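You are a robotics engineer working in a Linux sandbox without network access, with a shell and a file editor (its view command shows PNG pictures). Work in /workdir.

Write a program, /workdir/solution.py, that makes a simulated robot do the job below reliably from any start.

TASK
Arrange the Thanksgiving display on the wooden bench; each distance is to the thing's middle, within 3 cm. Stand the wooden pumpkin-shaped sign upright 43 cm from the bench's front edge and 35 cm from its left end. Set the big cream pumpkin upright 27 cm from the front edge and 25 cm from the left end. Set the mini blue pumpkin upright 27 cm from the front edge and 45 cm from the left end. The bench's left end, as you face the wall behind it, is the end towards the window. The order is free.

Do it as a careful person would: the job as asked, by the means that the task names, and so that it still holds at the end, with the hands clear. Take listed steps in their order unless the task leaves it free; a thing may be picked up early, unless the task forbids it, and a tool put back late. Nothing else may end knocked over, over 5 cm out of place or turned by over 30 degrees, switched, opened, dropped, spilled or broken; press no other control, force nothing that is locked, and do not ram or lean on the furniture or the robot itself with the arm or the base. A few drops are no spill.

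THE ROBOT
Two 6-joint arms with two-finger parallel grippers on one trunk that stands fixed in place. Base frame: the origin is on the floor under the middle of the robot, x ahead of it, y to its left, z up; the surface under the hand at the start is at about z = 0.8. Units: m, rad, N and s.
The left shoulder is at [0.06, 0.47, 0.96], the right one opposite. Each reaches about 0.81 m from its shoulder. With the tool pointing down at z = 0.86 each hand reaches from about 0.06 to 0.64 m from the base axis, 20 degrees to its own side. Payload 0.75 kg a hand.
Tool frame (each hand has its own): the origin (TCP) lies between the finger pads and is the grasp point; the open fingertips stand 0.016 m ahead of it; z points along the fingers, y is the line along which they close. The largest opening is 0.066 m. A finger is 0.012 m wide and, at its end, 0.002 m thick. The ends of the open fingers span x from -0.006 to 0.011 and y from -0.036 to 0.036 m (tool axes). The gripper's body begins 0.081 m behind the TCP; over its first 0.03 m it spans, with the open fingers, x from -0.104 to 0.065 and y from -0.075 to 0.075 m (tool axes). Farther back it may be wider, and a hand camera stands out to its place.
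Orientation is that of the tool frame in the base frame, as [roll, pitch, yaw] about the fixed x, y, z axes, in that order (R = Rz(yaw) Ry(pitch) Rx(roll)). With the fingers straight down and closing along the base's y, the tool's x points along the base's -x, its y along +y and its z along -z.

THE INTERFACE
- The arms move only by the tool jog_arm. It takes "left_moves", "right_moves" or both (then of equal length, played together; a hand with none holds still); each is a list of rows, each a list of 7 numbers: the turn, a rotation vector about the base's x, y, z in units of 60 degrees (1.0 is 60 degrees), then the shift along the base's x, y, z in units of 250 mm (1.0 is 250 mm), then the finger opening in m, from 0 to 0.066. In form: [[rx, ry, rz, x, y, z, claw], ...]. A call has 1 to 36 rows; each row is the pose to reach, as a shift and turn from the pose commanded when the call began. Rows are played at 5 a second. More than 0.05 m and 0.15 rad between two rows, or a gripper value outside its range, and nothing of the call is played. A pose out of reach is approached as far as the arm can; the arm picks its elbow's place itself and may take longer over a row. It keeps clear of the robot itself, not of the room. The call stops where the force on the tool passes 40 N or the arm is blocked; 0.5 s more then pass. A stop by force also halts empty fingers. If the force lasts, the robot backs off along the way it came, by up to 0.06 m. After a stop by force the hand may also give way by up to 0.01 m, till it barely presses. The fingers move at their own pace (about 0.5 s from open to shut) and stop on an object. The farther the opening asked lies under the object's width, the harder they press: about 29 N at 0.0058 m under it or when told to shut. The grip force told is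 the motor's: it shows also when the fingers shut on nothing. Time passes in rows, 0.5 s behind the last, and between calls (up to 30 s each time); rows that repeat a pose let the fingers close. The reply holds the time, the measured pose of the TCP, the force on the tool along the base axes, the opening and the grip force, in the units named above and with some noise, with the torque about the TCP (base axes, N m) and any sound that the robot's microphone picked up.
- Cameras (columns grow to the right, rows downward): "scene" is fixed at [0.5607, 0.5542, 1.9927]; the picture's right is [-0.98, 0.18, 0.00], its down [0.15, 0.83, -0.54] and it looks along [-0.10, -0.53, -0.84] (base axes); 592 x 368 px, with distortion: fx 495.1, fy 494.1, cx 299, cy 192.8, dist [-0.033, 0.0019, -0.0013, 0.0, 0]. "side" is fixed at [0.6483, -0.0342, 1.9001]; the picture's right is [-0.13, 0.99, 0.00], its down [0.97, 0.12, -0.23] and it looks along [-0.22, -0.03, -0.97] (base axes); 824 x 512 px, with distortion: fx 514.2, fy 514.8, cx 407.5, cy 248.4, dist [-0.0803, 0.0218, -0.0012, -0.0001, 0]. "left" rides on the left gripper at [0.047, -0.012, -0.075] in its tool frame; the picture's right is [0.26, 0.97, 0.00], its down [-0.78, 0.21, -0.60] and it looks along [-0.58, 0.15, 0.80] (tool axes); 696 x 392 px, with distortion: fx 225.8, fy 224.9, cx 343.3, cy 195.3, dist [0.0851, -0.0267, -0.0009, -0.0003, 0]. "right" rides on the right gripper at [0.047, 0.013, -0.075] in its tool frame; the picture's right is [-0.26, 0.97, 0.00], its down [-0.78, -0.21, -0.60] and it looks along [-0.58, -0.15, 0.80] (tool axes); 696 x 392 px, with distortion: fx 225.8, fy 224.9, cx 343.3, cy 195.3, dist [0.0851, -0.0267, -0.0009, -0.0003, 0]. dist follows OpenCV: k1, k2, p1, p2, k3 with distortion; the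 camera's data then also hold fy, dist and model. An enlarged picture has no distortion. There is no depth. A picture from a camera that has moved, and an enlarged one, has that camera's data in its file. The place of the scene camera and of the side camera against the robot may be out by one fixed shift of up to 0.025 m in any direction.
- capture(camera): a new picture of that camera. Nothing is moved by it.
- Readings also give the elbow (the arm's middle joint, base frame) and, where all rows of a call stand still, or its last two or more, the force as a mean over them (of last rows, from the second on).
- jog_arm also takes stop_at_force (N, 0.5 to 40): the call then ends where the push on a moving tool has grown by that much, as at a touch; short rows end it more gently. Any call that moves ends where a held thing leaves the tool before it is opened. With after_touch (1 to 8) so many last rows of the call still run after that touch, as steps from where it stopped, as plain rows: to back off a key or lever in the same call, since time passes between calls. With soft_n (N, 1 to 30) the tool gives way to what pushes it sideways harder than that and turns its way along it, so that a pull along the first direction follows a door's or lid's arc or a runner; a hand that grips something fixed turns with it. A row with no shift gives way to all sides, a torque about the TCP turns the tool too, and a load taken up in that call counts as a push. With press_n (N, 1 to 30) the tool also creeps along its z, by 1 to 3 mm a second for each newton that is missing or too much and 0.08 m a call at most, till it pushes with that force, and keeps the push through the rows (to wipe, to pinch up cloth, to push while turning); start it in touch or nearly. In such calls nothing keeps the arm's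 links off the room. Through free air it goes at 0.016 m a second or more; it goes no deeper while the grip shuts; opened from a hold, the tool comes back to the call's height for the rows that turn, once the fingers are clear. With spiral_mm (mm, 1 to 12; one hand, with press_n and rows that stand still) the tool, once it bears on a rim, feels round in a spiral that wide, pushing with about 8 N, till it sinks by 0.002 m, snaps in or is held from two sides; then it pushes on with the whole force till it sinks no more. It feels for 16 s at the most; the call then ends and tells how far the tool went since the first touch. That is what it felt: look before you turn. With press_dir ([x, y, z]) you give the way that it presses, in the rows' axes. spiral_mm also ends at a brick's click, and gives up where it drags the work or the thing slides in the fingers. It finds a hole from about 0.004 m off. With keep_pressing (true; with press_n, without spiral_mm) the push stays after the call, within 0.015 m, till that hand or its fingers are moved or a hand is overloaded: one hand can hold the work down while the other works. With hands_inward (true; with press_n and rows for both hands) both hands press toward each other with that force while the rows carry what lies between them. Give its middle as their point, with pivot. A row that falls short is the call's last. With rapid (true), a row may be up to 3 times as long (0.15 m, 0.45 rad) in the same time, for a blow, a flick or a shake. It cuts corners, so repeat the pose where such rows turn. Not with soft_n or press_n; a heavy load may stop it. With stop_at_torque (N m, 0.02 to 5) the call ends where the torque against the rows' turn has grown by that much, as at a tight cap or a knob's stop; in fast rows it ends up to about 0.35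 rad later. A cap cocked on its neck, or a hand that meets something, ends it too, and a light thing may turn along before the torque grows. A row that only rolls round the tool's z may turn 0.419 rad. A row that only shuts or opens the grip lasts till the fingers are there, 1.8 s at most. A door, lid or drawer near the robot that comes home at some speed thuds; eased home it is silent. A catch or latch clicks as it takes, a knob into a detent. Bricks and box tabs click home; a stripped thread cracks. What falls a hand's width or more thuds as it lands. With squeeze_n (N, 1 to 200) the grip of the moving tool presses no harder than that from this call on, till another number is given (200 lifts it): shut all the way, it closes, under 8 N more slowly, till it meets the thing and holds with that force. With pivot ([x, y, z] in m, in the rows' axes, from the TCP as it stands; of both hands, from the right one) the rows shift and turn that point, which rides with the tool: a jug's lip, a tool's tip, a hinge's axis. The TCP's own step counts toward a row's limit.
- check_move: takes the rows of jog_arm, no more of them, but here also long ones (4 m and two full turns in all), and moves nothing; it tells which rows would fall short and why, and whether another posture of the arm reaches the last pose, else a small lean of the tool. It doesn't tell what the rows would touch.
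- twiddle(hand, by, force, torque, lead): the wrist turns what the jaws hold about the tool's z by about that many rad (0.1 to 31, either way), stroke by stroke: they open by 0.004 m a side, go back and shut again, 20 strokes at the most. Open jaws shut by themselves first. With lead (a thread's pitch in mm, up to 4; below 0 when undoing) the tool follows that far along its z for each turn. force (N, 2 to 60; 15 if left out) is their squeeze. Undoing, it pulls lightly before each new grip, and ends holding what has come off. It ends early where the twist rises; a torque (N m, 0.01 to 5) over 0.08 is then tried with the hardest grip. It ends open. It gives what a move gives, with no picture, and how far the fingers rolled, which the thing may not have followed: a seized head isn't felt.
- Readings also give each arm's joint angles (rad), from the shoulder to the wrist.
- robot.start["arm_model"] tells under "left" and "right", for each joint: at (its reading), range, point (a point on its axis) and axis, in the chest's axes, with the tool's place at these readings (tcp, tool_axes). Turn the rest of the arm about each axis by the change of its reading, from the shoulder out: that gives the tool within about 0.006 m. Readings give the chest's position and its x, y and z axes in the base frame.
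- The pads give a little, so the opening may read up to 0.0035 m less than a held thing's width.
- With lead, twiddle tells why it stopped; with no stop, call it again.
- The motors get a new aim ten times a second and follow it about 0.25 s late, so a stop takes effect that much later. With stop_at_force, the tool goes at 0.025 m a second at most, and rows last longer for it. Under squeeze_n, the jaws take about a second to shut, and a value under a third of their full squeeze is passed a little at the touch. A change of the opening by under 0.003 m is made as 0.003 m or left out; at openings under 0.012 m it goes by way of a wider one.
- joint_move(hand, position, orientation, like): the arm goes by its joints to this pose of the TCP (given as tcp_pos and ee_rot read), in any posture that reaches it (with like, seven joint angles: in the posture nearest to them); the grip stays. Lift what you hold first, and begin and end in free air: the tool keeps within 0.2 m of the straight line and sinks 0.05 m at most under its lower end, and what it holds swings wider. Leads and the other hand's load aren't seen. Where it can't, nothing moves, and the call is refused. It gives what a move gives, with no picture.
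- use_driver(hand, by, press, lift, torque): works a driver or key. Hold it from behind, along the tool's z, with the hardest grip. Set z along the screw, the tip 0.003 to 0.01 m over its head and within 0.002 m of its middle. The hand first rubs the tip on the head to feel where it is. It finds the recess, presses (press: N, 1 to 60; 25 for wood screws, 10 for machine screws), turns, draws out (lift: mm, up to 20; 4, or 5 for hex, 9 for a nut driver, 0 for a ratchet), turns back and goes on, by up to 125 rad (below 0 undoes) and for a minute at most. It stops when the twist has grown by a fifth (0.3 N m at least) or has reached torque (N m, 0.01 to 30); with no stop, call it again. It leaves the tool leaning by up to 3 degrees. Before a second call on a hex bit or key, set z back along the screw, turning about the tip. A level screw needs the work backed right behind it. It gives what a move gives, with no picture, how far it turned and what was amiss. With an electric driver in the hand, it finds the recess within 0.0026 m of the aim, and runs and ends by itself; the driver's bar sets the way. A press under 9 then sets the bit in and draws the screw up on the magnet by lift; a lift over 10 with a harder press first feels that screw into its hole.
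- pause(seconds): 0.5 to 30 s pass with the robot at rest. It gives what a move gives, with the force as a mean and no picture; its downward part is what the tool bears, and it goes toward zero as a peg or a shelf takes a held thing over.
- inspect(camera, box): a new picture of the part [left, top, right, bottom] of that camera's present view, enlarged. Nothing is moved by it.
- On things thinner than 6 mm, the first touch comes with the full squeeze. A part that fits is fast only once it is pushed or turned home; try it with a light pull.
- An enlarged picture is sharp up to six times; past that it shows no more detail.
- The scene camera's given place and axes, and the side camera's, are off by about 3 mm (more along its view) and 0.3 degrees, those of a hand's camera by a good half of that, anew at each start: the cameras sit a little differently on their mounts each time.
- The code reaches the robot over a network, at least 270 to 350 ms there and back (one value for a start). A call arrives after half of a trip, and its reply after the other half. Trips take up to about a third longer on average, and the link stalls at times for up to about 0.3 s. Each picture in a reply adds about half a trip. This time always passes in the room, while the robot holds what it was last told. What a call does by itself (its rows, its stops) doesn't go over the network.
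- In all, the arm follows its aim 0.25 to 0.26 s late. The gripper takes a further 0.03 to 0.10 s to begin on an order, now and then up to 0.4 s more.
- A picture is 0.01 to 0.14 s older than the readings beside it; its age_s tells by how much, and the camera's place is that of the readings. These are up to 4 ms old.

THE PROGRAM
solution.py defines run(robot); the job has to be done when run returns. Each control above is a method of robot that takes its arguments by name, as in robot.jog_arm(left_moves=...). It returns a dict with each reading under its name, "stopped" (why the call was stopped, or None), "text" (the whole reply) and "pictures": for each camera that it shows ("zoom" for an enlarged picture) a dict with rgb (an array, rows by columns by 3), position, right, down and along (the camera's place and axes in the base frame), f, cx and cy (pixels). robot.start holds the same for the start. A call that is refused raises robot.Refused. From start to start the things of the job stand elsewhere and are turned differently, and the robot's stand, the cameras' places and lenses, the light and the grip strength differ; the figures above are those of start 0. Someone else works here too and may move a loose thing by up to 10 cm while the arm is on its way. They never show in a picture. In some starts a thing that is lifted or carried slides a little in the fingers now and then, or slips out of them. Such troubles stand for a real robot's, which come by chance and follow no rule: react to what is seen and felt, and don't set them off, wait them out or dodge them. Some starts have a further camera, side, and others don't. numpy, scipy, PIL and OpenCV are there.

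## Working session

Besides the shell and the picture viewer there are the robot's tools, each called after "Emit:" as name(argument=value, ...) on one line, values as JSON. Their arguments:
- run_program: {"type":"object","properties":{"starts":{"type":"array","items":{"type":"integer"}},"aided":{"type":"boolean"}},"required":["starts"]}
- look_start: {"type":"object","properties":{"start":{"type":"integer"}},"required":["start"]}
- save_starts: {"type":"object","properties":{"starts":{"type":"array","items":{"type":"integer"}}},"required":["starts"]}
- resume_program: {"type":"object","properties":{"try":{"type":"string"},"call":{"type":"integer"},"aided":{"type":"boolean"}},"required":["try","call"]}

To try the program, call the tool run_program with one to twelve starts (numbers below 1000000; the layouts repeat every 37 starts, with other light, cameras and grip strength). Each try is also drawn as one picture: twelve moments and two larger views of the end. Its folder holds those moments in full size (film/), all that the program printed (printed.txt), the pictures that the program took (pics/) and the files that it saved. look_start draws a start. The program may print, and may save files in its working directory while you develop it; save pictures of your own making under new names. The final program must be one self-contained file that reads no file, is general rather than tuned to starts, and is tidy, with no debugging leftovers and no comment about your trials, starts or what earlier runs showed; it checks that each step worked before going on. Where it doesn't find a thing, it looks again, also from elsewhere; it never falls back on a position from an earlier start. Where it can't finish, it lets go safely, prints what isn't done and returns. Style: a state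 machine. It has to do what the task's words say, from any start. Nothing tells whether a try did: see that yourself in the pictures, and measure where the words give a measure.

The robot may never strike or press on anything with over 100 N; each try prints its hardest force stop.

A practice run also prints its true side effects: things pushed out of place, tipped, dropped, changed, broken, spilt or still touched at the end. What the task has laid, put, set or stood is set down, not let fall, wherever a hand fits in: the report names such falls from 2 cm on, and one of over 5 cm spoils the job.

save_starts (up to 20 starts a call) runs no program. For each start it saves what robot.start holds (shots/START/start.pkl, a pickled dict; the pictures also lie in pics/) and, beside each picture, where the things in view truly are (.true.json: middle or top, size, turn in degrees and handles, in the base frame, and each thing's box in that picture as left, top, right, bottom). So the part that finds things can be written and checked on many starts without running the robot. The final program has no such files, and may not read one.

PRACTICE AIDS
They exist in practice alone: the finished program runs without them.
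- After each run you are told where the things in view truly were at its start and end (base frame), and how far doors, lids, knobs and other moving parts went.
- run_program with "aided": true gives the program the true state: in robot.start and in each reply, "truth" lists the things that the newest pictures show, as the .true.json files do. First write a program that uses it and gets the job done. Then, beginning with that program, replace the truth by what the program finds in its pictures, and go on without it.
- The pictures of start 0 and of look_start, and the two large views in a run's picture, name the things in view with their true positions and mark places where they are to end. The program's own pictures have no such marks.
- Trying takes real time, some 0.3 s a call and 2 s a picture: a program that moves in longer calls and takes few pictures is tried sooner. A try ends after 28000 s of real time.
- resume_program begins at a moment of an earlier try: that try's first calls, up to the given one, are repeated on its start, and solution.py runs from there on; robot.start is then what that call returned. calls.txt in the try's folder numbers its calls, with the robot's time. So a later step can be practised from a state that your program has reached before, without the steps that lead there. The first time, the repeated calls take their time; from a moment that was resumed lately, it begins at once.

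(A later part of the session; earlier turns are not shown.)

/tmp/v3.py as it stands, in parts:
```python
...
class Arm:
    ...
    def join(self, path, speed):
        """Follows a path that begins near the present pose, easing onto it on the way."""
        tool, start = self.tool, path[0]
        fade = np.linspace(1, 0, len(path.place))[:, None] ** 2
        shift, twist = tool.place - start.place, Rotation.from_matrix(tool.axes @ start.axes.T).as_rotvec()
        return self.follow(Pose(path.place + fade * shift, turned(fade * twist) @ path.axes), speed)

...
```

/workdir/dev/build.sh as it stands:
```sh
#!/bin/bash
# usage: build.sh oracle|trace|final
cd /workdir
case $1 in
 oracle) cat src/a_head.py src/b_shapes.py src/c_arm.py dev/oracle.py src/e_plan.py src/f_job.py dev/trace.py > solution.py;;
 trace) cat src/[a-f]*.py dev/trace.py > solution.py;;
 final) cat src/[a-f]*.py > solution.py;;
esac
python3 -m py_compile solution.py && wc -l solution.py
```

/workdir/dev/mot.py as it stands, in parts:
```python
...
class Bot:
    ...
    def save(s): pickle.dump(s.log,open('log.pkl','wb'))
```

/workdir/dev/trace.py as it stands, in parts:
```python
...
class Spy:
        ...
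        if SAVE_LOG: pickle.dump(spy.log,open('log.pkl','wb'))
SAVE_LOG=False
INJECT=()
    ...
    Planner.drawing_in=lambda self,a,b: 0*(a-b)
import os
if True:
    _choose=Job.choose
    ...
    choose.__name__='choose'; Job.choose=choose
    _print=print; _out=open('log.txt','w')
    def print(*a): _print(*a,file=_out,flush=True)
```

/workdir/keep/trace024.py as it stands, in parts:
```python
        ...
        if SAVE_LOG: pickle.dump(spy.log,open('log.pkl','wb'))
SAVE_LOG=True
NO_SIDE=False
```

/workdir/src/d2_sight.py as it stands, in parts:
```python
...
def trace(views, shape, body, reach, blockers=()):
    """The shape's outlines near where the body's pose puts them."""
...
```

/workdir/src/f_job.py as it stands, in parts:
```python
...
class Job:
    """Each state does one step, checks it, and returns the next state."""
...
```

Emit:
run_program(starts=[8000,8003,8006,8009,8012,8015,8018,8021,8024,8027,8030,8033])

```text
start 8000: the program ran to its end; ended at 615 s after 365 calls; force stops 0; side effects: none; picture: runs/044_start8000/film.png
truly, at the start (base frame, m): wooden pumpkin sign middle [0.445, -0.18, 0.922], turned 0.0 degrees; decorating bench middle [0.666, -0.64, 0.4], turned 0.0 degrees; cream pumpkin middle [0.286, -0.011, 0.856], turned -4.0 degrees; mini pumpkin middle [0.249, -0.168, 0.83], turned 152.0 degrees; tall foam gourd middle [0.35, -1.0, 0.869], turned 0.0 degrees; tall foam gourd middle [0.35, -1.151, 0.869], turned 0.0 degrees; left bench drawer middle [0.407, -0.027, 0.669], slid to 0.0 (shut 0.0, open 0.36); fabric maple leaf middle [0.515, -1.063, 0.8], its own corners [[0.556, -1.049, 0.8], [0.478, -1.039, 0.8], [0.469, -1.083, 0.8], [0.554, -1.094, 0.8]], 100% lying open
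truly, at the end (base frame, m): wooden pumpkin sign middle [0.631, 0.015, 0.922], turned 9.0 degrees; decorating bench middle [0.666, -0.64, 0.4], turned 0.0 degrees; cream pumpkin middle [0.468, 0.125, 0.856], turned 40.0 degrees; mini pumpkin middle [0.472, -0.08, 0.83], turned 147.0 degrees
truly, parts that move: left bench drawer slides from 0 (shut) to 360 (open) mm: 0 at the start, 0 to 0 on the way, 0 at the end

start 8003: the program ran to its end; ended at 683 s after 438 calls; force stops 0; side effects: none; picture: runs/044_start8003/film.png
truly, at the start (base frame, m): wooden pumpkin sign middle [0.66, -0.34, 0.922], turned 0.0 degrees; decorating bench middle [0.666, -0.64, 0.4], turned 0.0 degrees; cream pumpkin middle [0.352, -0.163, 0.856], turned 15.0 degrees; mini pumpkin middle [0.384, -0.319, 0.83], turned 149.0 degrees; tall foam gourd middle [0.35, -1.0, 0.869], turned 0.0 degrees; middle bench drawer middle [0.407, -0.64, 0.669], slid to 0.0 (shut 0.0, open 0.36); tall foam gourd middle [0.35, -1.151, 0.869], turned 0.0 degrees
truly, at the end (base frame, m): wooden pumpkin sign middle [0.62, 0.017, 0.922], turned 21.0 degrees; decorating bench middle [0.666, -0.64, 0.4], turned 0.0 degrees; cream pumpkin middle [0.467, 0.12, 0.856], turned 34.0 degrees; mini pumpkin middle [0.467, -0.077, 0.83], turned 154.0 degrees
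truly, parts that move: middle bench drawer slides from 0 (shut) to 360 (open) mm: 0 at the start, 0 to 0 on the way, 0 at the end; lantern door turns from 0 (shut) to 120 (open) degrees: 0 at the start, 0 to 0 on the way, 0 at the end

start 8006: the program ran to its end; ended at 420 s after 250 calls; force stops 0; side effects: none; picture: runs/044_start8006/film.png
truly, at the start (base frame, m): wooden pumpkin sign middle [0.587, -0.065, 0.922], turned 0.0 degrees; decorating bench middle [0.666, -0.59, 0.4], turned 0.0 degrees; cream pumpkin middle [0.359, 0.141, 0.856], turned 107.0 degrees; mini pumpkin middle [0.35, -0.075, 0.83], turned -5.0 degrees; tall foam gourd middle [0.35, -0.95, 0.869], turned 0.0 degrees; middle bench drawer middle [0.407, -0.59, 0.669], slid to 0.0 (shut 0.0, open 0.36); fabric maple leaf middle [0.515, -1.013, 0.8], its own corners [[0.556, -0.999, 0.8], [0.478, -0.989, 0.8], [0.469, -1.033, 0.8], [0.554, -1.044, 0.8]], 100% lying open; tall foam gourd middle [0.35, -1.101, 0.869], turned 0.0 degrees
truly, at the end (base frame, m): wooden pumpkin sign middle [0.625, 0.069, 0.922], turned 15.0 degrees; decorating bench middle [0.666, -0.59, 0.4], turned 0.0 degrees; cream pumpkin middle [0.467, 0.171, 0.856], turned 97.0 degrees; mini pumpkin middle [0.472, -0.028, 0.83], turned 6.0 degrees; middle bench drawer middle [0.407, -0.59, 0.669], slid to 0.0 (shut 0.0, open 0.36)
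truly, parts that move: middle bench drawer slides from 0 (shut) to 360 (open) mm: 0 at the start, 0 to 0 on the way, 0 at the end; left bench drawer slides from 0 (shut) to 360 (open) mm: 0 at the start, 0 to 0 on the way, 0 at the end

start 8009: the program ran to its end; ended at 490 s after 290 calls; force stops 0; side effects: none; picture: runs/044_start8009/film.png
truly, at the start (base frame, m): wooden pumpkin sign middle [0.604, -0.139, 0.922], turned 0.0 degrees; decorating bench middle [0.666, -0.64, 0.4], turned 0.0 degrees; cream pumpkin middle [0.357, 0.041, 0.856], turned -34.0 degrees; mini pumpkin middle [0.355, -0.096, 0.83], turned -21.0 degrees
truly, at the end (base frame, m): wooden pumpkin sign middle [0.631, 0.014, 0.922], turned 10.0 degrees; decorating bench middle [0.666, -0.64, 0.4], turned 0.0 degrees; cream pumpkin middle [0.468, 0.122, 0.856], turned 4.0 degrees; mini pumpkin middle [0.469, -0.079, 0.83], turned -30.0 degrees

start 8012: the program ran to its end; ended at 2027 s after 1005 calls; force stops 0; side effects: thankful sign tipped; thankful sign is still touched; picture: runs/044_start8012/film.png
truly, at the start (base frame, m): wooden pumpkin sign middle [0.576, -0.188, 0.922], turned 0.0 degrees; decorating bench middle [0.666, -0.64, 0.4], turned 0.0 degrees; cream pumpkin middle [0.298, -0.004, 0.856], turned 93.0 degrees; mini pumpkin middle [0.293, -0.19, 0.83], turned 65.0 degrees; tall foam gourd middle [0.35, -1.0, 0.869], turned 0.0 degrees; left bench drawer middle [0.407, -0.027, 0.669], slid to 0.0 (shut 0.0, open 0.36); tall foam gourd middle [0.35, -1.151, 0.869], turned 0.0 degrees
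truly, at the end (base frame, m): wooden pumpkin sign middle [0.312, 0.032, 0.833], turned 6.0 degrees; decorating bench middle [0.666, -0.64, 0.4], turned 0.0 degrees; cream pumpkin middle [0.47, 0.135, 0.856], turned 5.0 degrees; mini pumpkin middle [0.457, -0.083, 0.83], turned 59.0 degrees
truly, parts that move: left bench drawer slides from 0 (shut) to 360 (open) mm: 0 at the start, 0 to 0 on the way, 0 at the end
Not done: the wooden sign was not found standing upright.

start 8015: the program ran to its end; ended at 703 s after 437 calls; force stops 0; side effects: none; picture: runs/044_start8015/film.png
truly, at the start (base frame, m): wooden pumpkin sign middle [0.612, -0.244, 0.922], turned 0.0 degrees; decorating bench middle [0.666, -0.64, 0.4], turned 0.0 degrees; cream pumpkin middle [0.352, -0.084, 0.856], turned -64.0 degrees; mini pumpkin middle [0.339, -0.231, 0.83], turned 151.0 degrees; tall foam gourd middle [0.35, -1.0, 0.869], turned 0.0 degrees; tall foam gourd middle [0.35, -1.151, 0.869], turned 0.0 degrees
truly, at the end (base frame, m): wooden pumpkin sign middle [0.631, 0.013, 0.922], turned 14.0 degrees; decorating bench middle [0.666, -0.64, 0.4], turned 0.0 degrees; cream pumpkin middle [0.471, 0.12, 0.856], turned -8.0 degrees; mini pumpkin middle [0.472, -0.08, 0.83], turned 155.0 degrees
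truly, parts that move: lantern door turns from 0 (shut) to 120 (open) degrees: 0 at the start, 0 to 0 on the way, 0 at the end

start 8018: the program ran to its end; ended at 539 s after 343 calls; force stops 0; side effects: none; picture: runs/044_start8018/film.png
truly, at the start (base frame, m): wooden pumpkin sign middle [0.578, -0.272, 0.922], turned 0.0 degrees; decorating bench middle [0.666, -0.64, 0.4], turned 0.0 degrees; cream pumpkin middle [0.371, -0.105, 0.856], turned -164.0 degrees; mini pumpkin middle [0.337, -0.259, 0.83], turned 14.0 degrees; tall foam gourd middle [0.35, -1.0, 0.869], turned 0.0 degrees; tall foam gourd middle [0.35, -1.151, 0.869], turned 0.0 degrees; fabric maple leaf middle [0.515, -1.063, 0.8], its own corners [[0.556, -1.049, 0.8], [0.478, -1.039, 0.8], [0.469, -1.083, 0.8], [0.554, -1.094, 0.8]], 100% lying open
truly, at the end (base frame, m): wooden pumpkin sign middle [0.631, 0.015, 0.922], turned 15.0 degrees; decorating bench middle [0.666, -0.64, 0.4], turned 0.0 degrees; cream pumpkin middle [0.467, 0.12, 0.856], turned -166.0 degrees; mini pumpkin middle [0.469, -0.08, 0.83], turned 21.0 degrees

start 8021: the program ran to its end; ended at 516 s after 333 calls; force stops 0; side effects: none; picture: runs/044_start8021/film.png
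truly, at the start (base frame, m): wooden pumpkin sign middle [0.541, -0.201, 0.922], turned 0.0 degrees; decorating bench middle [0.666, -0.64, 0.4], turned 0.0 degrees; cream pumpkin middle [0.271, -0.007, 0.856], turned 33.0 degrees; mini pumpkin middle [0.304, -0.166, 0.83], turned 106.0 degrees; tall foam gourd middle [0.35, -1.0, 0.869], turned 0.0 degrees; left bench drawer middle [0.407, -0.027, 0.669], slid to 0.0 (shut 0.0, open 0.36); tall foam gourd middle [0.35, -1.151, 0.869], turned 0.0 degrees; fabric maple leaf middle [0.515, -1.063, 0.8], its own corners [[0.556, -1.049, 0.8], [0.478, -1.039, 0.8], [0.469, -1.083, 0.8], [0.554, -1.094, 0.8]], 100% lying open
truly, at the end (base frame, m): wooden pumpkin sign middle [0.618, 0.011, 0.922], turned 16.0 degrees; decorating bench middle [0.666, -0.64, 0.4], turned 0.0 degrees; cream pumpkin middle [0.469, 0.12, 0.856], turned 62.0 degrees; mini pumpkin middle [0.467, -0.079, 0.83], turned 123.0 degrees
truly, parts that move: left bench drawer slides from 0 (shut) to 360 (open) mm: 0 at the start, 0 to 0 on the way, 0 at the end

start 8024: the program ran to its end; ended at 453 s after 280 calls; force stops 0; side effects: none; picture: runs/044_start8024/film.png
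truly, at the start (base frame, m): wooden pumpkin sign middle [0.603, -0.145, 0.922], turned 0.0 degrees; decorating bench middle [0.666, -0.54, 0.4], turned 0.0 degrees; cream pumpkin middle [0.353, 0.028, 0.856], turned -60.0 degrees; mini pumpkin middle [0.367, -0.154, 0.83], turned 163.0 degrees; left bench drawer middle [0.407, 0.073, 0.669], slid to 0.0 (shut 0.0, open 0.36)
truly, at the end (base frame, m): wooden pumpkin sign middle [0.623, 0.114, 0.922], turned 16.0 degrees; decorating bench middle [0.666, -0.54, 0.4], turned 0.0 degrees; cream pumpkin middle [0.471, 0.218, 0.856], turned -73.0 degrees; mini pumpkin middle [0.473, 0.022, 0.83], turned -167.0 degrees; tall foam gourd middle [0.35, -0.9, 0.869], turned 0.0 degrees
truly, parts that move: left bench drawer slides from 0 (shut) to 360 (open) mm: 0 at the start, 0 to 0 on the way, 0 at the end

start 8027: the program ran to its end; ended at 726 s after 532 calls; force stops 38, the hardest at 40 N; side effects: thankful sign tipped; picture: runs/044_start8027/film.png
truly, at the start (base frame, m): wooden pumpkin sign middle [0.66, -0.085, 0.922], turned 0.0 degrees; decorating bench middle [0.666, -0.64, 0.4], turned 0.0 degrees; cream pumpkin middle [0.346, 0.117, 0.856], turned -68.0 degrees; mini pumpkin middle [0.367, -0.076, 0.83], turned -23.0 degrees; left bench drawer middle [0.407, -0.027, 0.669], slid to 0.0 (shut 0.0, open 0.36)
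truly, at the end (base frame, m): wooden pumpkin sign middle [0.716, -0.055, 0.822], turned 49.0 degrees; decorating bench middle [0.666, -0.64, 0.4], turned 0.0 degrees; cream pumpkin middle [0.469, 0.12, 0.856], turned -83.0 degrees; mini pumpkin middle [0.367, -0.076, 0.83], turned -23.0 degrees
truly, parts that move: left bench drawer slides from 0 (shut) to 360 (open) mm: 0 at the start, 0 to 0 on the way, 0 at the end
Not done: the wooden sign was not found standing upright.
Not done: the mini pumpkin stands 10 cm from its place.

start 8030: the program ran to its end; ended at 452 s after 284 calls; force stops 0; side effects: none; picture: runs/044_start8030/film.png
truly, at the start (base frame, m): wooden pumpkin sign middle [0.637, -0.164, 0.922], turned 0.0 degrees; decorating bench middle [0.666, -0.54, 0.4], turned 0.0 degrees; cream pumpkin middle [0.321, 0.02, 0.856], turned -36.0 degrees; mini pumpkin middle [0.34, -0.174, 0.83], turned 137.0 degrees; tall foam gourd middle [0.35, -0.9, 0.869], turned 0.0 degrees; tall foam gourd middle [0.35, -1.051, 0.869], turned 0.0 degrees; left bench drawer middle [0.407, 0.073, 0.669], slid to 0.0 (shut 0.0, open 0.36); fabric maple leaf middle [0.515, -0.963, 0.8], its own corners [[0.556, -0.949, 0.8], [0.478, -0.939, 0.8], [0.469, -0.983, 0.8], [0.554, -0.994, 0.8]], 100% lying open
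truly, at the end (base frame, m): wooden pumpkin sign middle [0.631, 0.116, 0.922], turned 14.0 degrees; decorating bench middle [0.666, -0.54, 0.4], turned 0.0 degrees; cream pumpkin middle [0.467, 0.225, 0.856], turned -28.0 degrees; mini pumpkin middle [0.469, 0.031, 0.83], turned 112.0 degrees; tall foam gourd middle [0.35, -0.9, 0.869], turned 0.0 degrees
truly, parts that move: left bench drawer slides from 0 (shut) to 360 (open) mm: 0 at the start, 0 to 0 on the way, 0 at the end; lantern door turns from 0 (shut) to 120 (open) degrees: 0 at the start, 0 to 0 on the way, 0 at the end

start 8033: the program ran to its end; ended at 529 s after 335 calls; force stops 0; side effects: none; picture: runs/044_start8033/film.png
truly, at the start (base frame, m): wooden pumpkin sign middle [0.645, -0.406, 0.922], turned 0.0 degrees; decorating bench middle [0.666, -0.69, 0.4], turned 0.0 degrees; cream pumpkin middle [0.306, -0.209, 0.856], turned -110.0 degrees; mini pumpkin middle [0.325, -0.414, 0.83], turned 42.0 degrees
truly, at the end (base frame, m): wooden pumpkin sign middle [0.633, -0.034, 0.922], turned 59.0 degrees; decorating bench middle [0.666, -0.69, 0.4], turned 0.0 degrees; cream pumpkin middle [0.468, 0.068, 0.856], turned -45.0 degrees; mini pumpkin middle [0.471, -0.126, 0.83], turned 43.0 degrees
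truly, parts that move: lantern door turns from 0 (shut) to 120 (open) degrees: 0 at the start, 0 to 0 on the way, 0 at the end
```

View /workdir/runs/044_start8012/film.png

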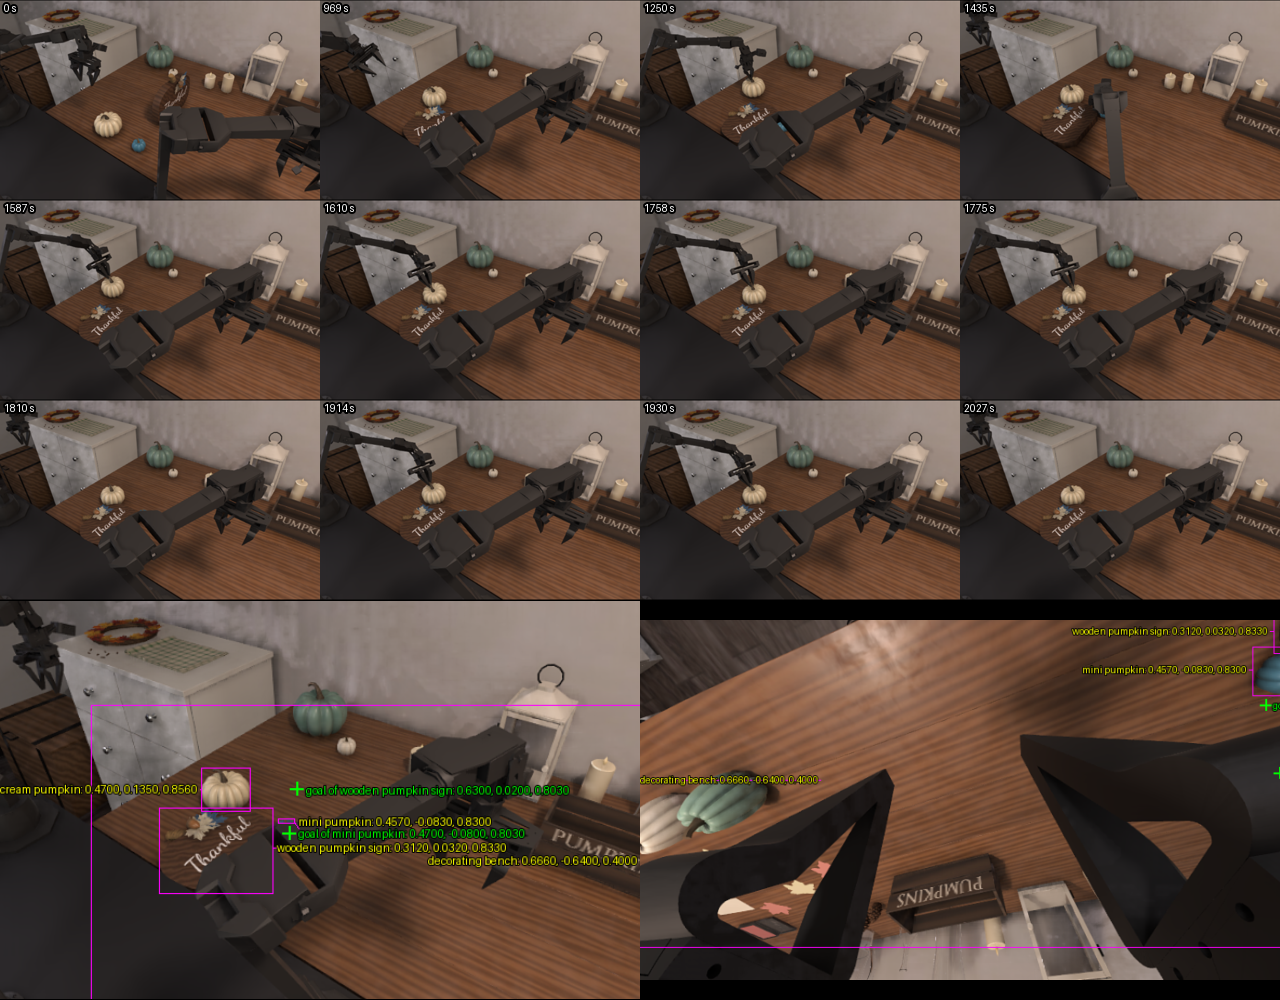

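View /workdir/runs/044_start8027/film.png

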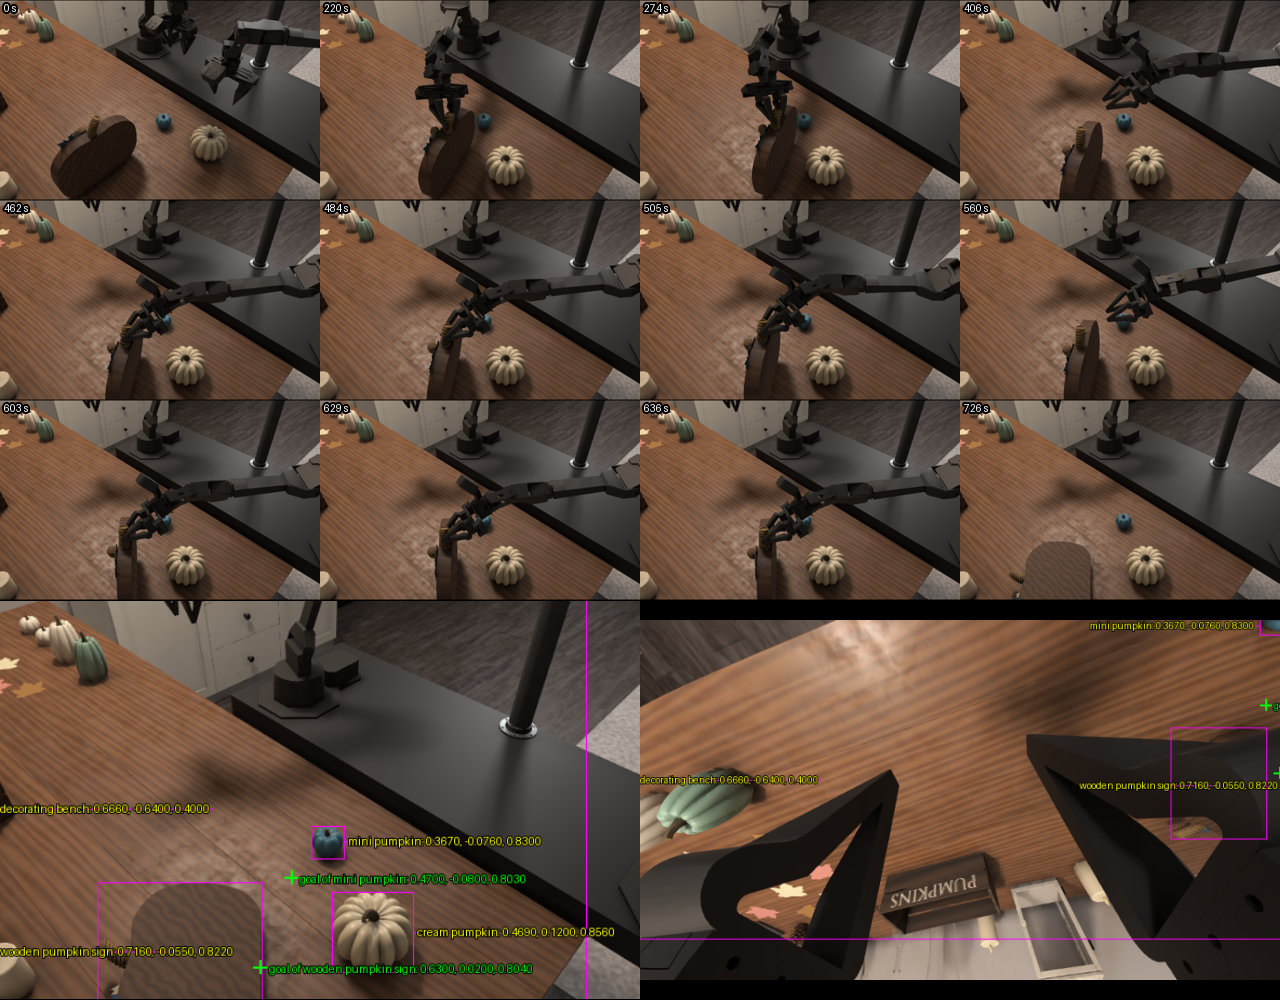

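```bash
cd /workdir; python3 dev/trips.py 044; cat dev/replay.py | head -60; cat dev/rerun.py | head -40; ls runs/044_start8012/pics | wc -l; ls runs/044_start8012/pics | sed -n '1,12p'; cat runs/044_start8012/pics/030*.json
```

```text
8000 no carry(2) | L3 0cm | L2 5cm | L5 14cm | R10 13cm | L16 22cm | R7 24cm
8003 R5 12cm | L6 21cm | R22 33cm | L1 0cm | L24 18cm | R7 26cm
8006 L5 11cm | R9 14cm | L12 12cm | R5 13cm
8009 L2 0cm | L5 11cm | R10 16cm | L11 11cm | R5 12cm
from lib import *
# replays the logged hand views through Guide.look_ahead
class FakeLink:
    def picture(s,cam): return s.pic
def replay(run,only=None,verbose=True):
    L=pickle.load(open(f'/workdir/runs/{run}/log.pkl','rb'))
    link=FakeLink(); link.reading=L[0]['last']; arms={h:Arm(link,h) for h in ('left','right')}
    eyes=Eyes.__new__(Eyes); eyes.link=link; eyes.arms=list(arms.values()); eyes.wood={}
    prev=-9; out=[]
    for e in L:
        if e['cam'] not in eyes.wood: eyes.wood[e['cam']]=mkview(e['pic'],e['cam'],e['last']).wood
        if e['cam'] in arms and e['tag'] in('align','take'):
            k=e['thing'].split()[0]
            if only and k not in only: continue
            link.reading=e['last']; link.pic=e['pic']; arm=arms[e['cam']]
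            if e['n']-prev>4:
                th=Thing(e['thing'],SHAPES[e['thing']],truth_pose(e['truth'][k])); y0=th.pose.yaw; g=Guide(eyes,arm,th,None); line=f"\n{run[4:]} {e['n']} {k[0]}{e['cam'][0]}"
                print(line,end='')
            prev=e['n']; ok=g.look_ahead()
            rv=np.degrees(Rotation.from_matrix(g.tool.axes@arm.tool.axes.T).as_rotvec())
            print(f" | {'' if ok else 'FAIL'}{max(SUP):.2f} {np.round(g.shift*1e3).astype(int)}{np.round(rv).astype(int)} {np.degrees(wrap(th.pose.yaw-y0)):.0f}".replace('[ ','[').replace('  ',' ').replace('  ',' '),end=''); SUP.clear()
import lib
_s=support; SUP=[]
def sup(o): SUP.append(_s(o)); return SUP[-1]
lib.support=sup
if __name__=='__main__':
    for r in sys.argv[2:]: replay(r,sys.argv[1].split(','))
    print()
"""Replays a traced run against src/*.py: checks that the commands are the same, and shows memory."""
import sys,glob,pickle,time,tracemalloc,resource,numpy as np
RUN=sys.argv[1]
exec(''.join(open(f).read() for f in sorted(glob.glob('/workdir/src/[a-f]*.py'))))
start,jogs=pickle.load(open(f'/workdir/runs/{RUN}/jogs.pkl','rb')); log=pickle.load(open(f'/workdir/runs/{RUN}/log.pkl','rb'))
calls={e['n']:e for e in jogs+log}
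import json,os
from PIL import Image
pics={}
for c in ('scene','side'):
    f=f'/workdir/runs/{RUN}/pics/000_{c}'
    if os.path.exists(f+'.png'):
        d=json.load(open(f+'.json')); d['rgb']=np.array(Image.open(f+'.png').convert('RGB')); pics[c]=d
class R:
    class Refused(Exception): pass
    n=0; worst=0
    def jog_arm(s,**kw):
        s.n+=1; e=calls[s.n]; rows=np.array(list(kw.values())[0]); assert rows.shape==np.shape(e['rows']),(s.n,e['tag'])
        s.worst=max(s.worst,np.abs(rows-e['rows']).max()); return e['r']
    def capture(s,camera):
        s.n+=1; e=calls[s.n]; assert e['cam']==camera; return {'pictures':{camera:e['pic']}}
    def inspect(s,camera,box):
        s.n+=1; e=calls[s.n]; assert e['cam']==camera and e['zoom']; return {'pictures':{'zoom':e['pic']}}
r=R(); r.start={**start,'pictures':pics}
base=resource.getrusage(0).ru_maxrss//1024
if len(sys.argv)>2: tracemalloc.start()
job=Job(r); state=job.survey; peak={}; cpu={}
while state:
    name=state.__name__; tracemalloc.reset_peak(); t0=time.process_time(); state=state()
    peak[name]=max(peak.get(name,0),tracemalloc.get_traced_memory()[1]>>20); cpu[name]=round(max(cpu.get(name,0),time.process_time()-t0),1)
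print(RUN,'calls',r.n,'of',len(calls),'worst row difference',r.worst,'rss over base',resource.getrusage(0).ru_maxrss//1024-base)
print('peak MB',peak); print('cpu',cpu,round(time.process_time()))
1132
000_left.json
000_left.png
000_right.json
000_right.png
000_scene.json
000_scene.png
000_side.json
000_side.png
001_left.json
001_left.png
002_right.json
002_right.pngTraceback (most recent call last):
  File "/workdir/dev/trips.py", line 9, in <module>
    seq=''.join('j' if c[3]=='jog_arm' else {'left':'L','right':'R','scene':'s','side':'d','zoom':'z'}[pic[int(c[0])].split('_')[-1][:-5]] for c in calls)
  File "/workdir/dev/trips.py", line 9, in <genexpr>
    seq=''.join('j' if c[3]=='jog_arm' else {'left':'L','right':'R','scene':'s','side':'d','zoom':'z'}[pic[int(c[0])].split('_')[-1][:-5]] for c in calls)
                                                                                                       ~~~^^^^^^^^^^^
KeyError: 981
cat: 'runs/044_start8012/pics/030*.json': No such file or directory
```

```bash
cd /workdir; cat > dev/seq.py <<'E'
import sys,glob,json,os,re,numpy as np
from PIL import Image,ImageDraw
def load(run):
    d=f'/workdir/runs/{run}'
    calls=[l.split() for l in open(d+'/calls.txt') if l.strip()]
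    pic={int(os.path.basename(f).split('_')[0]):f for f in glob.glob(d+'/pics/*.json') if 'true' not in f and not os.path.basename(f).startswith('000')}
    pic=dict(zip([int(c[0]) for c in calls if c[3]!='jog_arm'],[pic[k] for k in sorted(pic)]))
    seq=''.join('j' if c[3]=='jog_arm' else {'left':'L','right':'R','scene':'s','side':'d','zoom':'z'}[pic[int(c[0])].split('_')[-1][:-5]] if int(c[0]) in pic else '?' for c in calls)
    return calls,pic,seq
if __name__=='__main__':
    calls,pic,seq=load(sys.argv[1])
    if len(sys.argv)==2:
        for i in range(0,len(seq),100): print(i+1,calls[i][1],seq[i:i+100])
    else:
        kinds,a,b,step=sys.argv[2],*map(int,sys.argv[3:6]); box=eval(sys.argv[6]) if len(sys.argv)>6 else None
        idx=[i for i in range(a-1,min(b,len(seq))) if seq[i] in kinds][::step]; W=6; w=262; tiles=[]
        for i in idx:
            im=Image.open(pic[i+1][:-4]+'png').convert('RGB'); im=im.crop(box) if box else im; im=im.resize((w,int(w*im.height/im.width)))
            im=Image.fromarray((255*(np.array(im)/255)**.7).astype(np.uint8)); ImageDraw.Draw(im).text((2,2),f'{i+1} t={calls[i][1]} {seq[i]}',fill='yellow'); tiles.append(im)
        h=max(t.height for t in tiles); M=Image.new('RGB',(w*W,h*((len(tiles)+W-1)//W)))
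        for i,t in enumerate(tiles): M.paste(t,(w*(i%W),h*(i//W)))
        M.save('/workdir/pics/seq.png')
E
python3 dev/seq.py 044_start8012; python3 dev/seq.py 044_start8027; python3 dev/seq.py 044_start8012 s 60 560 4 "(100,60,420,330)"
```

```text
1 0.2 LRjjjLjLjLjLjLjsdsdzzjjsdjsdLjLjLjLjjLsdjLsdjLsdjLsdjLsdjLsdjjLsdjLsdjLsdjLsdjjjjjjsdzjjsdjsdRjRjRjR
101 171.3 jjjRsdjRsdjRsdjRsdjRsdjRsdjRsdjRsdjRsdjRsdjRsdjjjjRsdjjjjjsdzzjjsdjsdLjLjLjLjjLsdjLsdjLsdjjjLsdjjjjj
201 317.0 sdzzjjjsdjsdLjLjLjLjjLsdjLsdjLsdjjjjjjjjsdzjjjsdjsdLjLjLjjjLjjjLsdLsdjjjjjjjsdzjjjsdjsdLjLjLjjjLjjjj
301 518.4 jLsdLsdjLsdjLsdjjjjjjjjsdzjjjsdjsdLjLjLjLjjLsdjLsdjLsdjLsdjjjjjjjjsdjjLjzzjjjsdjsdLjjjsdjjLjzzjjjsdj
401 748.0 sdLjjjsdjjLjzzjjsdjsdLjjsdjjLjzzjjjsdjsdLjjjsdjjLjzzjjsdjsdLjjsdjjLjzzjjsdjsdLjjsdjjLjzzjjjsdjsdLjjj
501 1037.8 sdjjLjjjsdjsdjjLjjjsdjsdRjRjRjRjjRsdjRsdjRsdjRsdRsdjjjRsdjjjjjsdjjLjzzjjsdjsdLjLjLjLjjLsdjLsdjLsdjLs
601 1255.6 djLsdjLsdjjLsdjLsdjLsdjLsdjjjjjjsdjjLjLjLjLjLjjjRjRjRjRjRjjjsdjsdRjRjRjjjRjjjjjRsdjRsdjRsdjjRsdjRsdj
701 1438.6 RsdjRsdjRsdjjjjjjsdjjLjLjLjLjLjjjRjRjRjRjRjzzjjsdjsdLjLjLjLjjLsdjLsdjLsdjLsdjLsdjLsdjLsdjLsdLsdjLsdj
801 1620.6 jjjjjsdjjLjLjLjLjLjjjRjRjRjRjRjzzjjsdjsdLjLjLjLjjLsdjLsdjLsdjLsdjLsdjLsdLsdjLsdjLsdjLsdjLsdjLsdjjjjj
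901 1809.4 jsdjjLjLjLjLjLjjjRjRjRjRjRjzzjjsdjsdLjLjLjLjjLsdLsdjjjLsdjLsdjLsdjLsdjLsdjjjjjjsdjjLjLjLjLjLjjjRjRjR
1001 2017.5 jRjRj
1 0.3 LRjjjLjLjLjLjLjsdsdzzjjsdjsdLjLjLjLjjLsdjLsdjLsdjLsdjjjjLsdjjjjjsdzzjjsdjsdRjRjRjRjjRsdjRsdjRsdjRsdj
101 171.1 RsdjRsdjRsdjRsdjRsdjRsdjRsdjRsdjRsdjRsdjRsdjRsdjRsdjRsdjRsdjRsdjRsdjRsdjRsdjRsdjRsdjRsdjRsdjRsdjRsdj
201 256.7 RsdjRsdjRsdjRsdjRsdjRsdRsdjjRsdjjjjjsdzzjjjsdjsdLjLjLjLjjLsdjLsdjLsdjLsdjLsdjLsdjjjjLsdjjjjjjsdzzjjj
301 405.8 sdjsdLjLjLjLjjjLsdjLsdjLsdjLsdjLsdjLsdjLsdjLsdjLsdjLsdjLsdjLsdjLsdjLsdjLsdjLsdjLsdjLsdjLsdjLsdjLsdLs
401 500.6 djLsdjjjjjLsdjjjjjjsdzzjjjsdjsdLjLjLjLjjjjjLsdjLsdjLsdjLsdjLsdjLsdjjLsdjLsdjLsdjLsdjLsdjLsdjLsdjLsdj
501 640.8 jjjjjjsdjjLjLjLjLjLjjjRjRjRjRjRj
```

View /workdir/pics/seq.png

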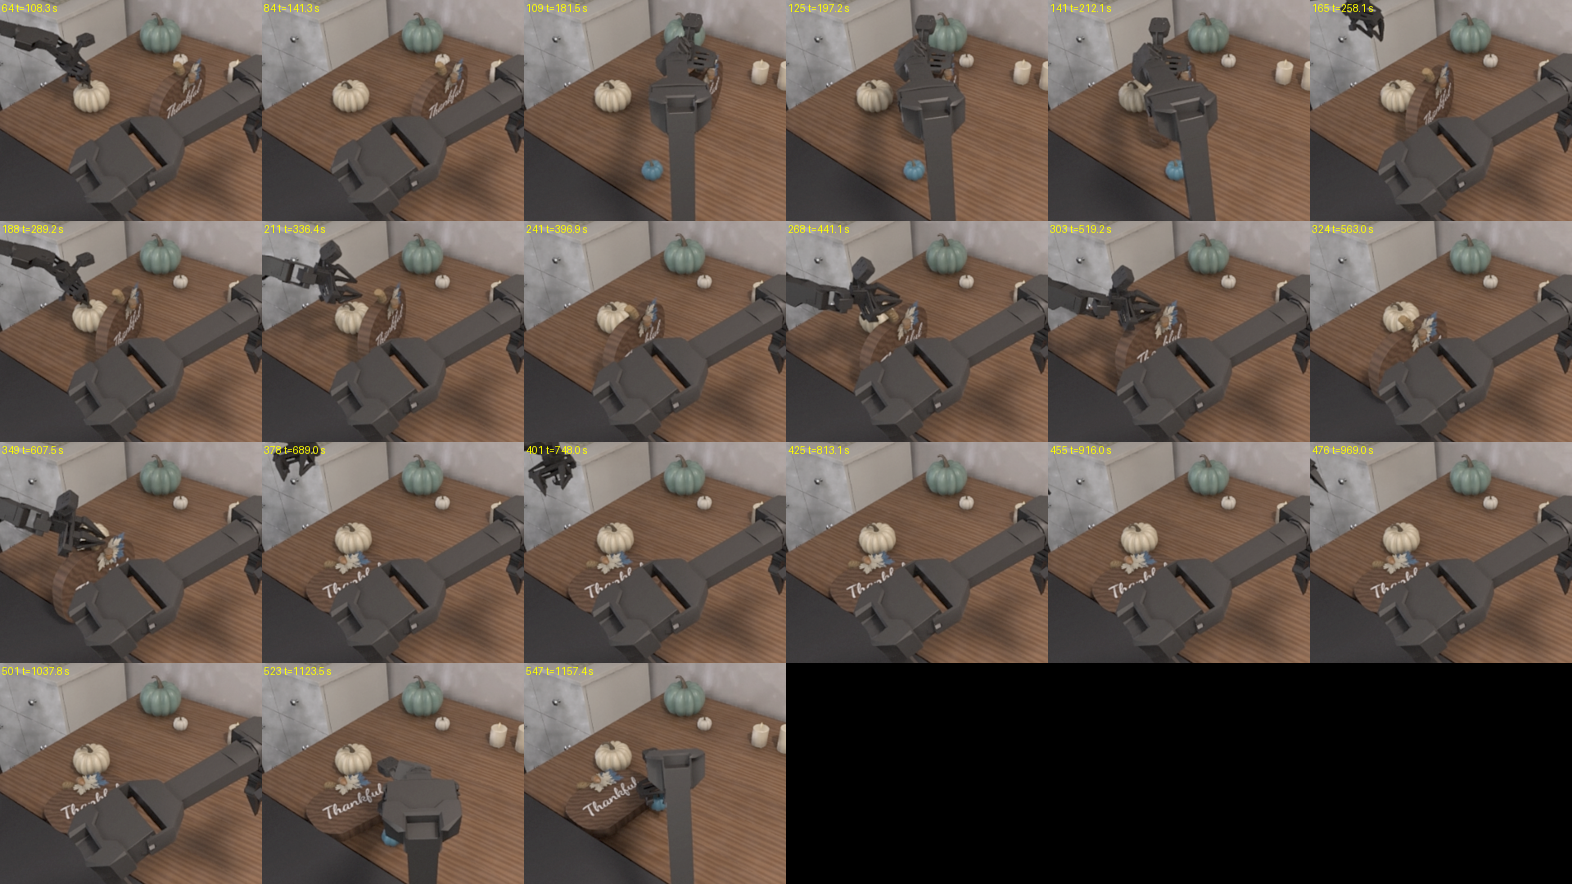

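```bash
cd /workdir; python3 dev/seq.py 044_start8012 L 205 360 1 "(150,0,550,392)"; cp pics/seq.png pics/seq1.png; python3 dev/seq.py 044_start8012 d 205 365 1 "(300,80,640,400)"
```

```text
(no output)
```

View /workdir/pics/seq1.png

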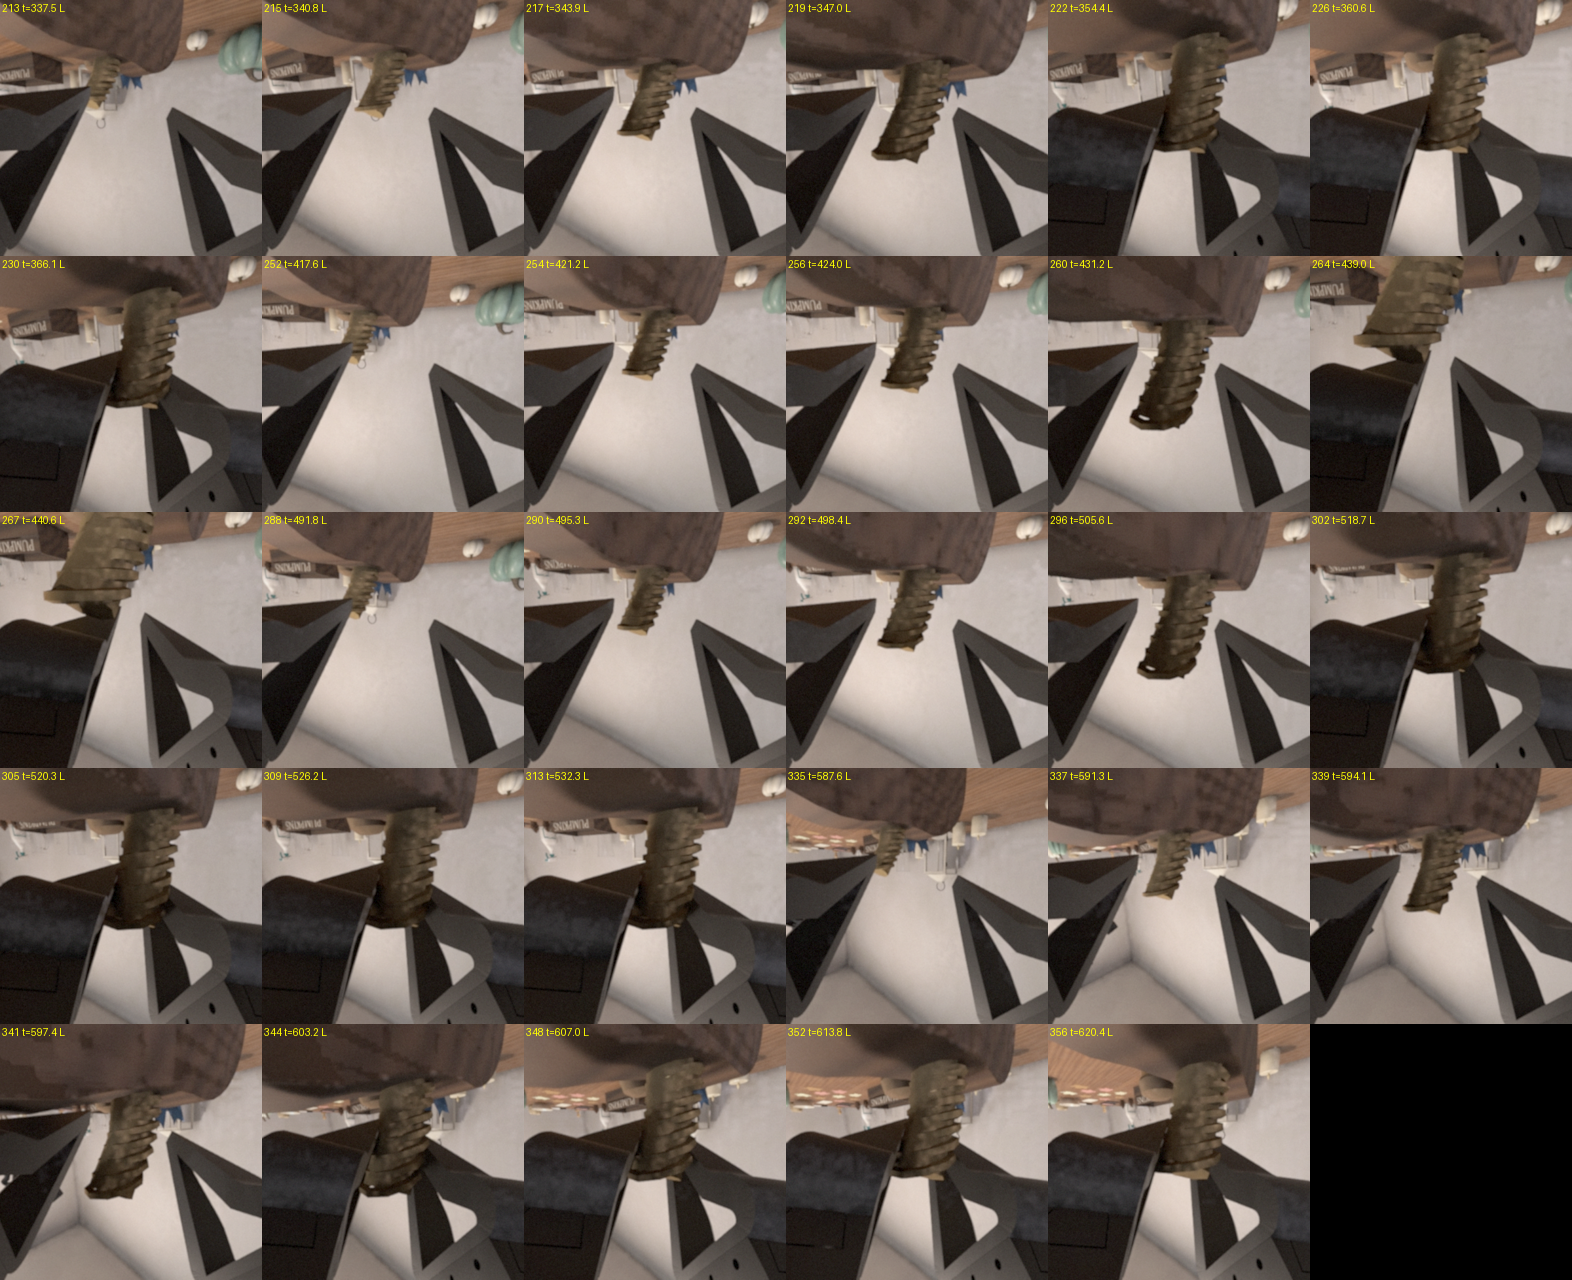

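View /workdir/pics/seq.png

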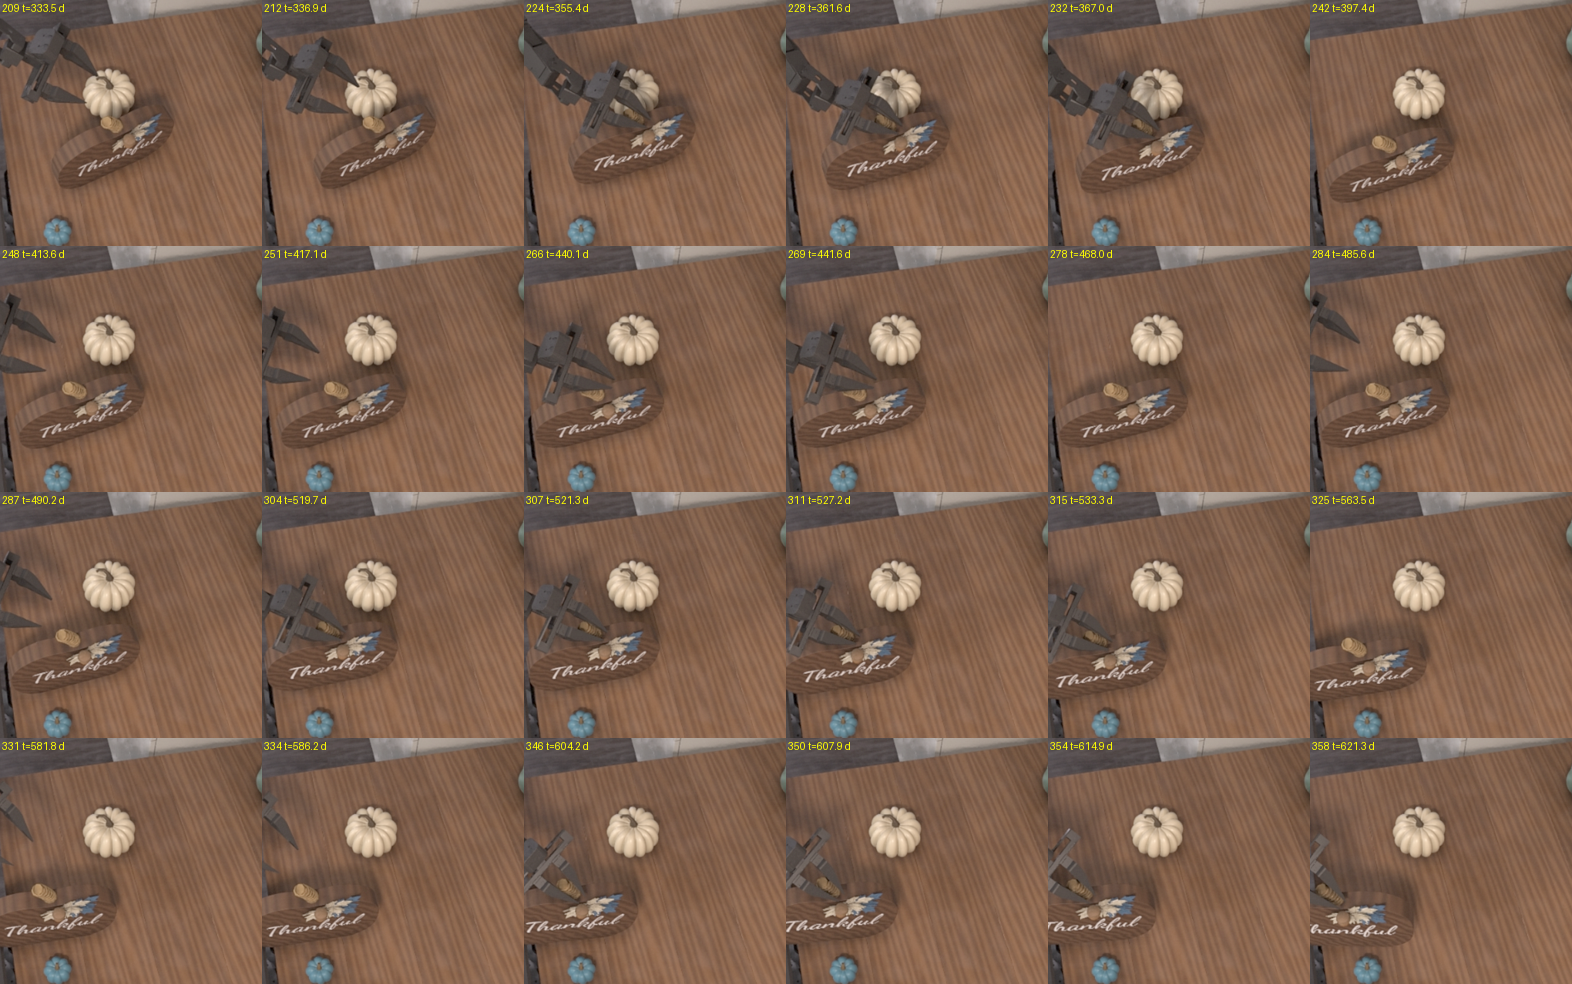

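```bash
cd /workdir; python3 dev/seq.py 044_start8027 Ls 436 510 1; python3 - <<'E'
s=open('/workdir/dev/trace.py').read()
s=s[:s.index('import os\nif True:')]
s=s.replace('SAVE_LOG=False','SAVE_LOG=True')
s+='''_print=print; _out=open('log.txt','w')
def print(*a):
    _print(*a,file=_out,flush=True)
    if str(a[0]).startswith(('END','Not done')): _print(*a)
LIMIT=4
_choose=Job.choose
def choose(self):
    if LIMIT and (len(self.things[1].plans)>=LIMIT or self.things[1].miss<.02): return None
    return _choose(self)
Job.choose=choose
'''
open('/workdir/dev/trace.py','w').write(s)
E
dev/build.sh trace
```

```text
1612 solution.py
```

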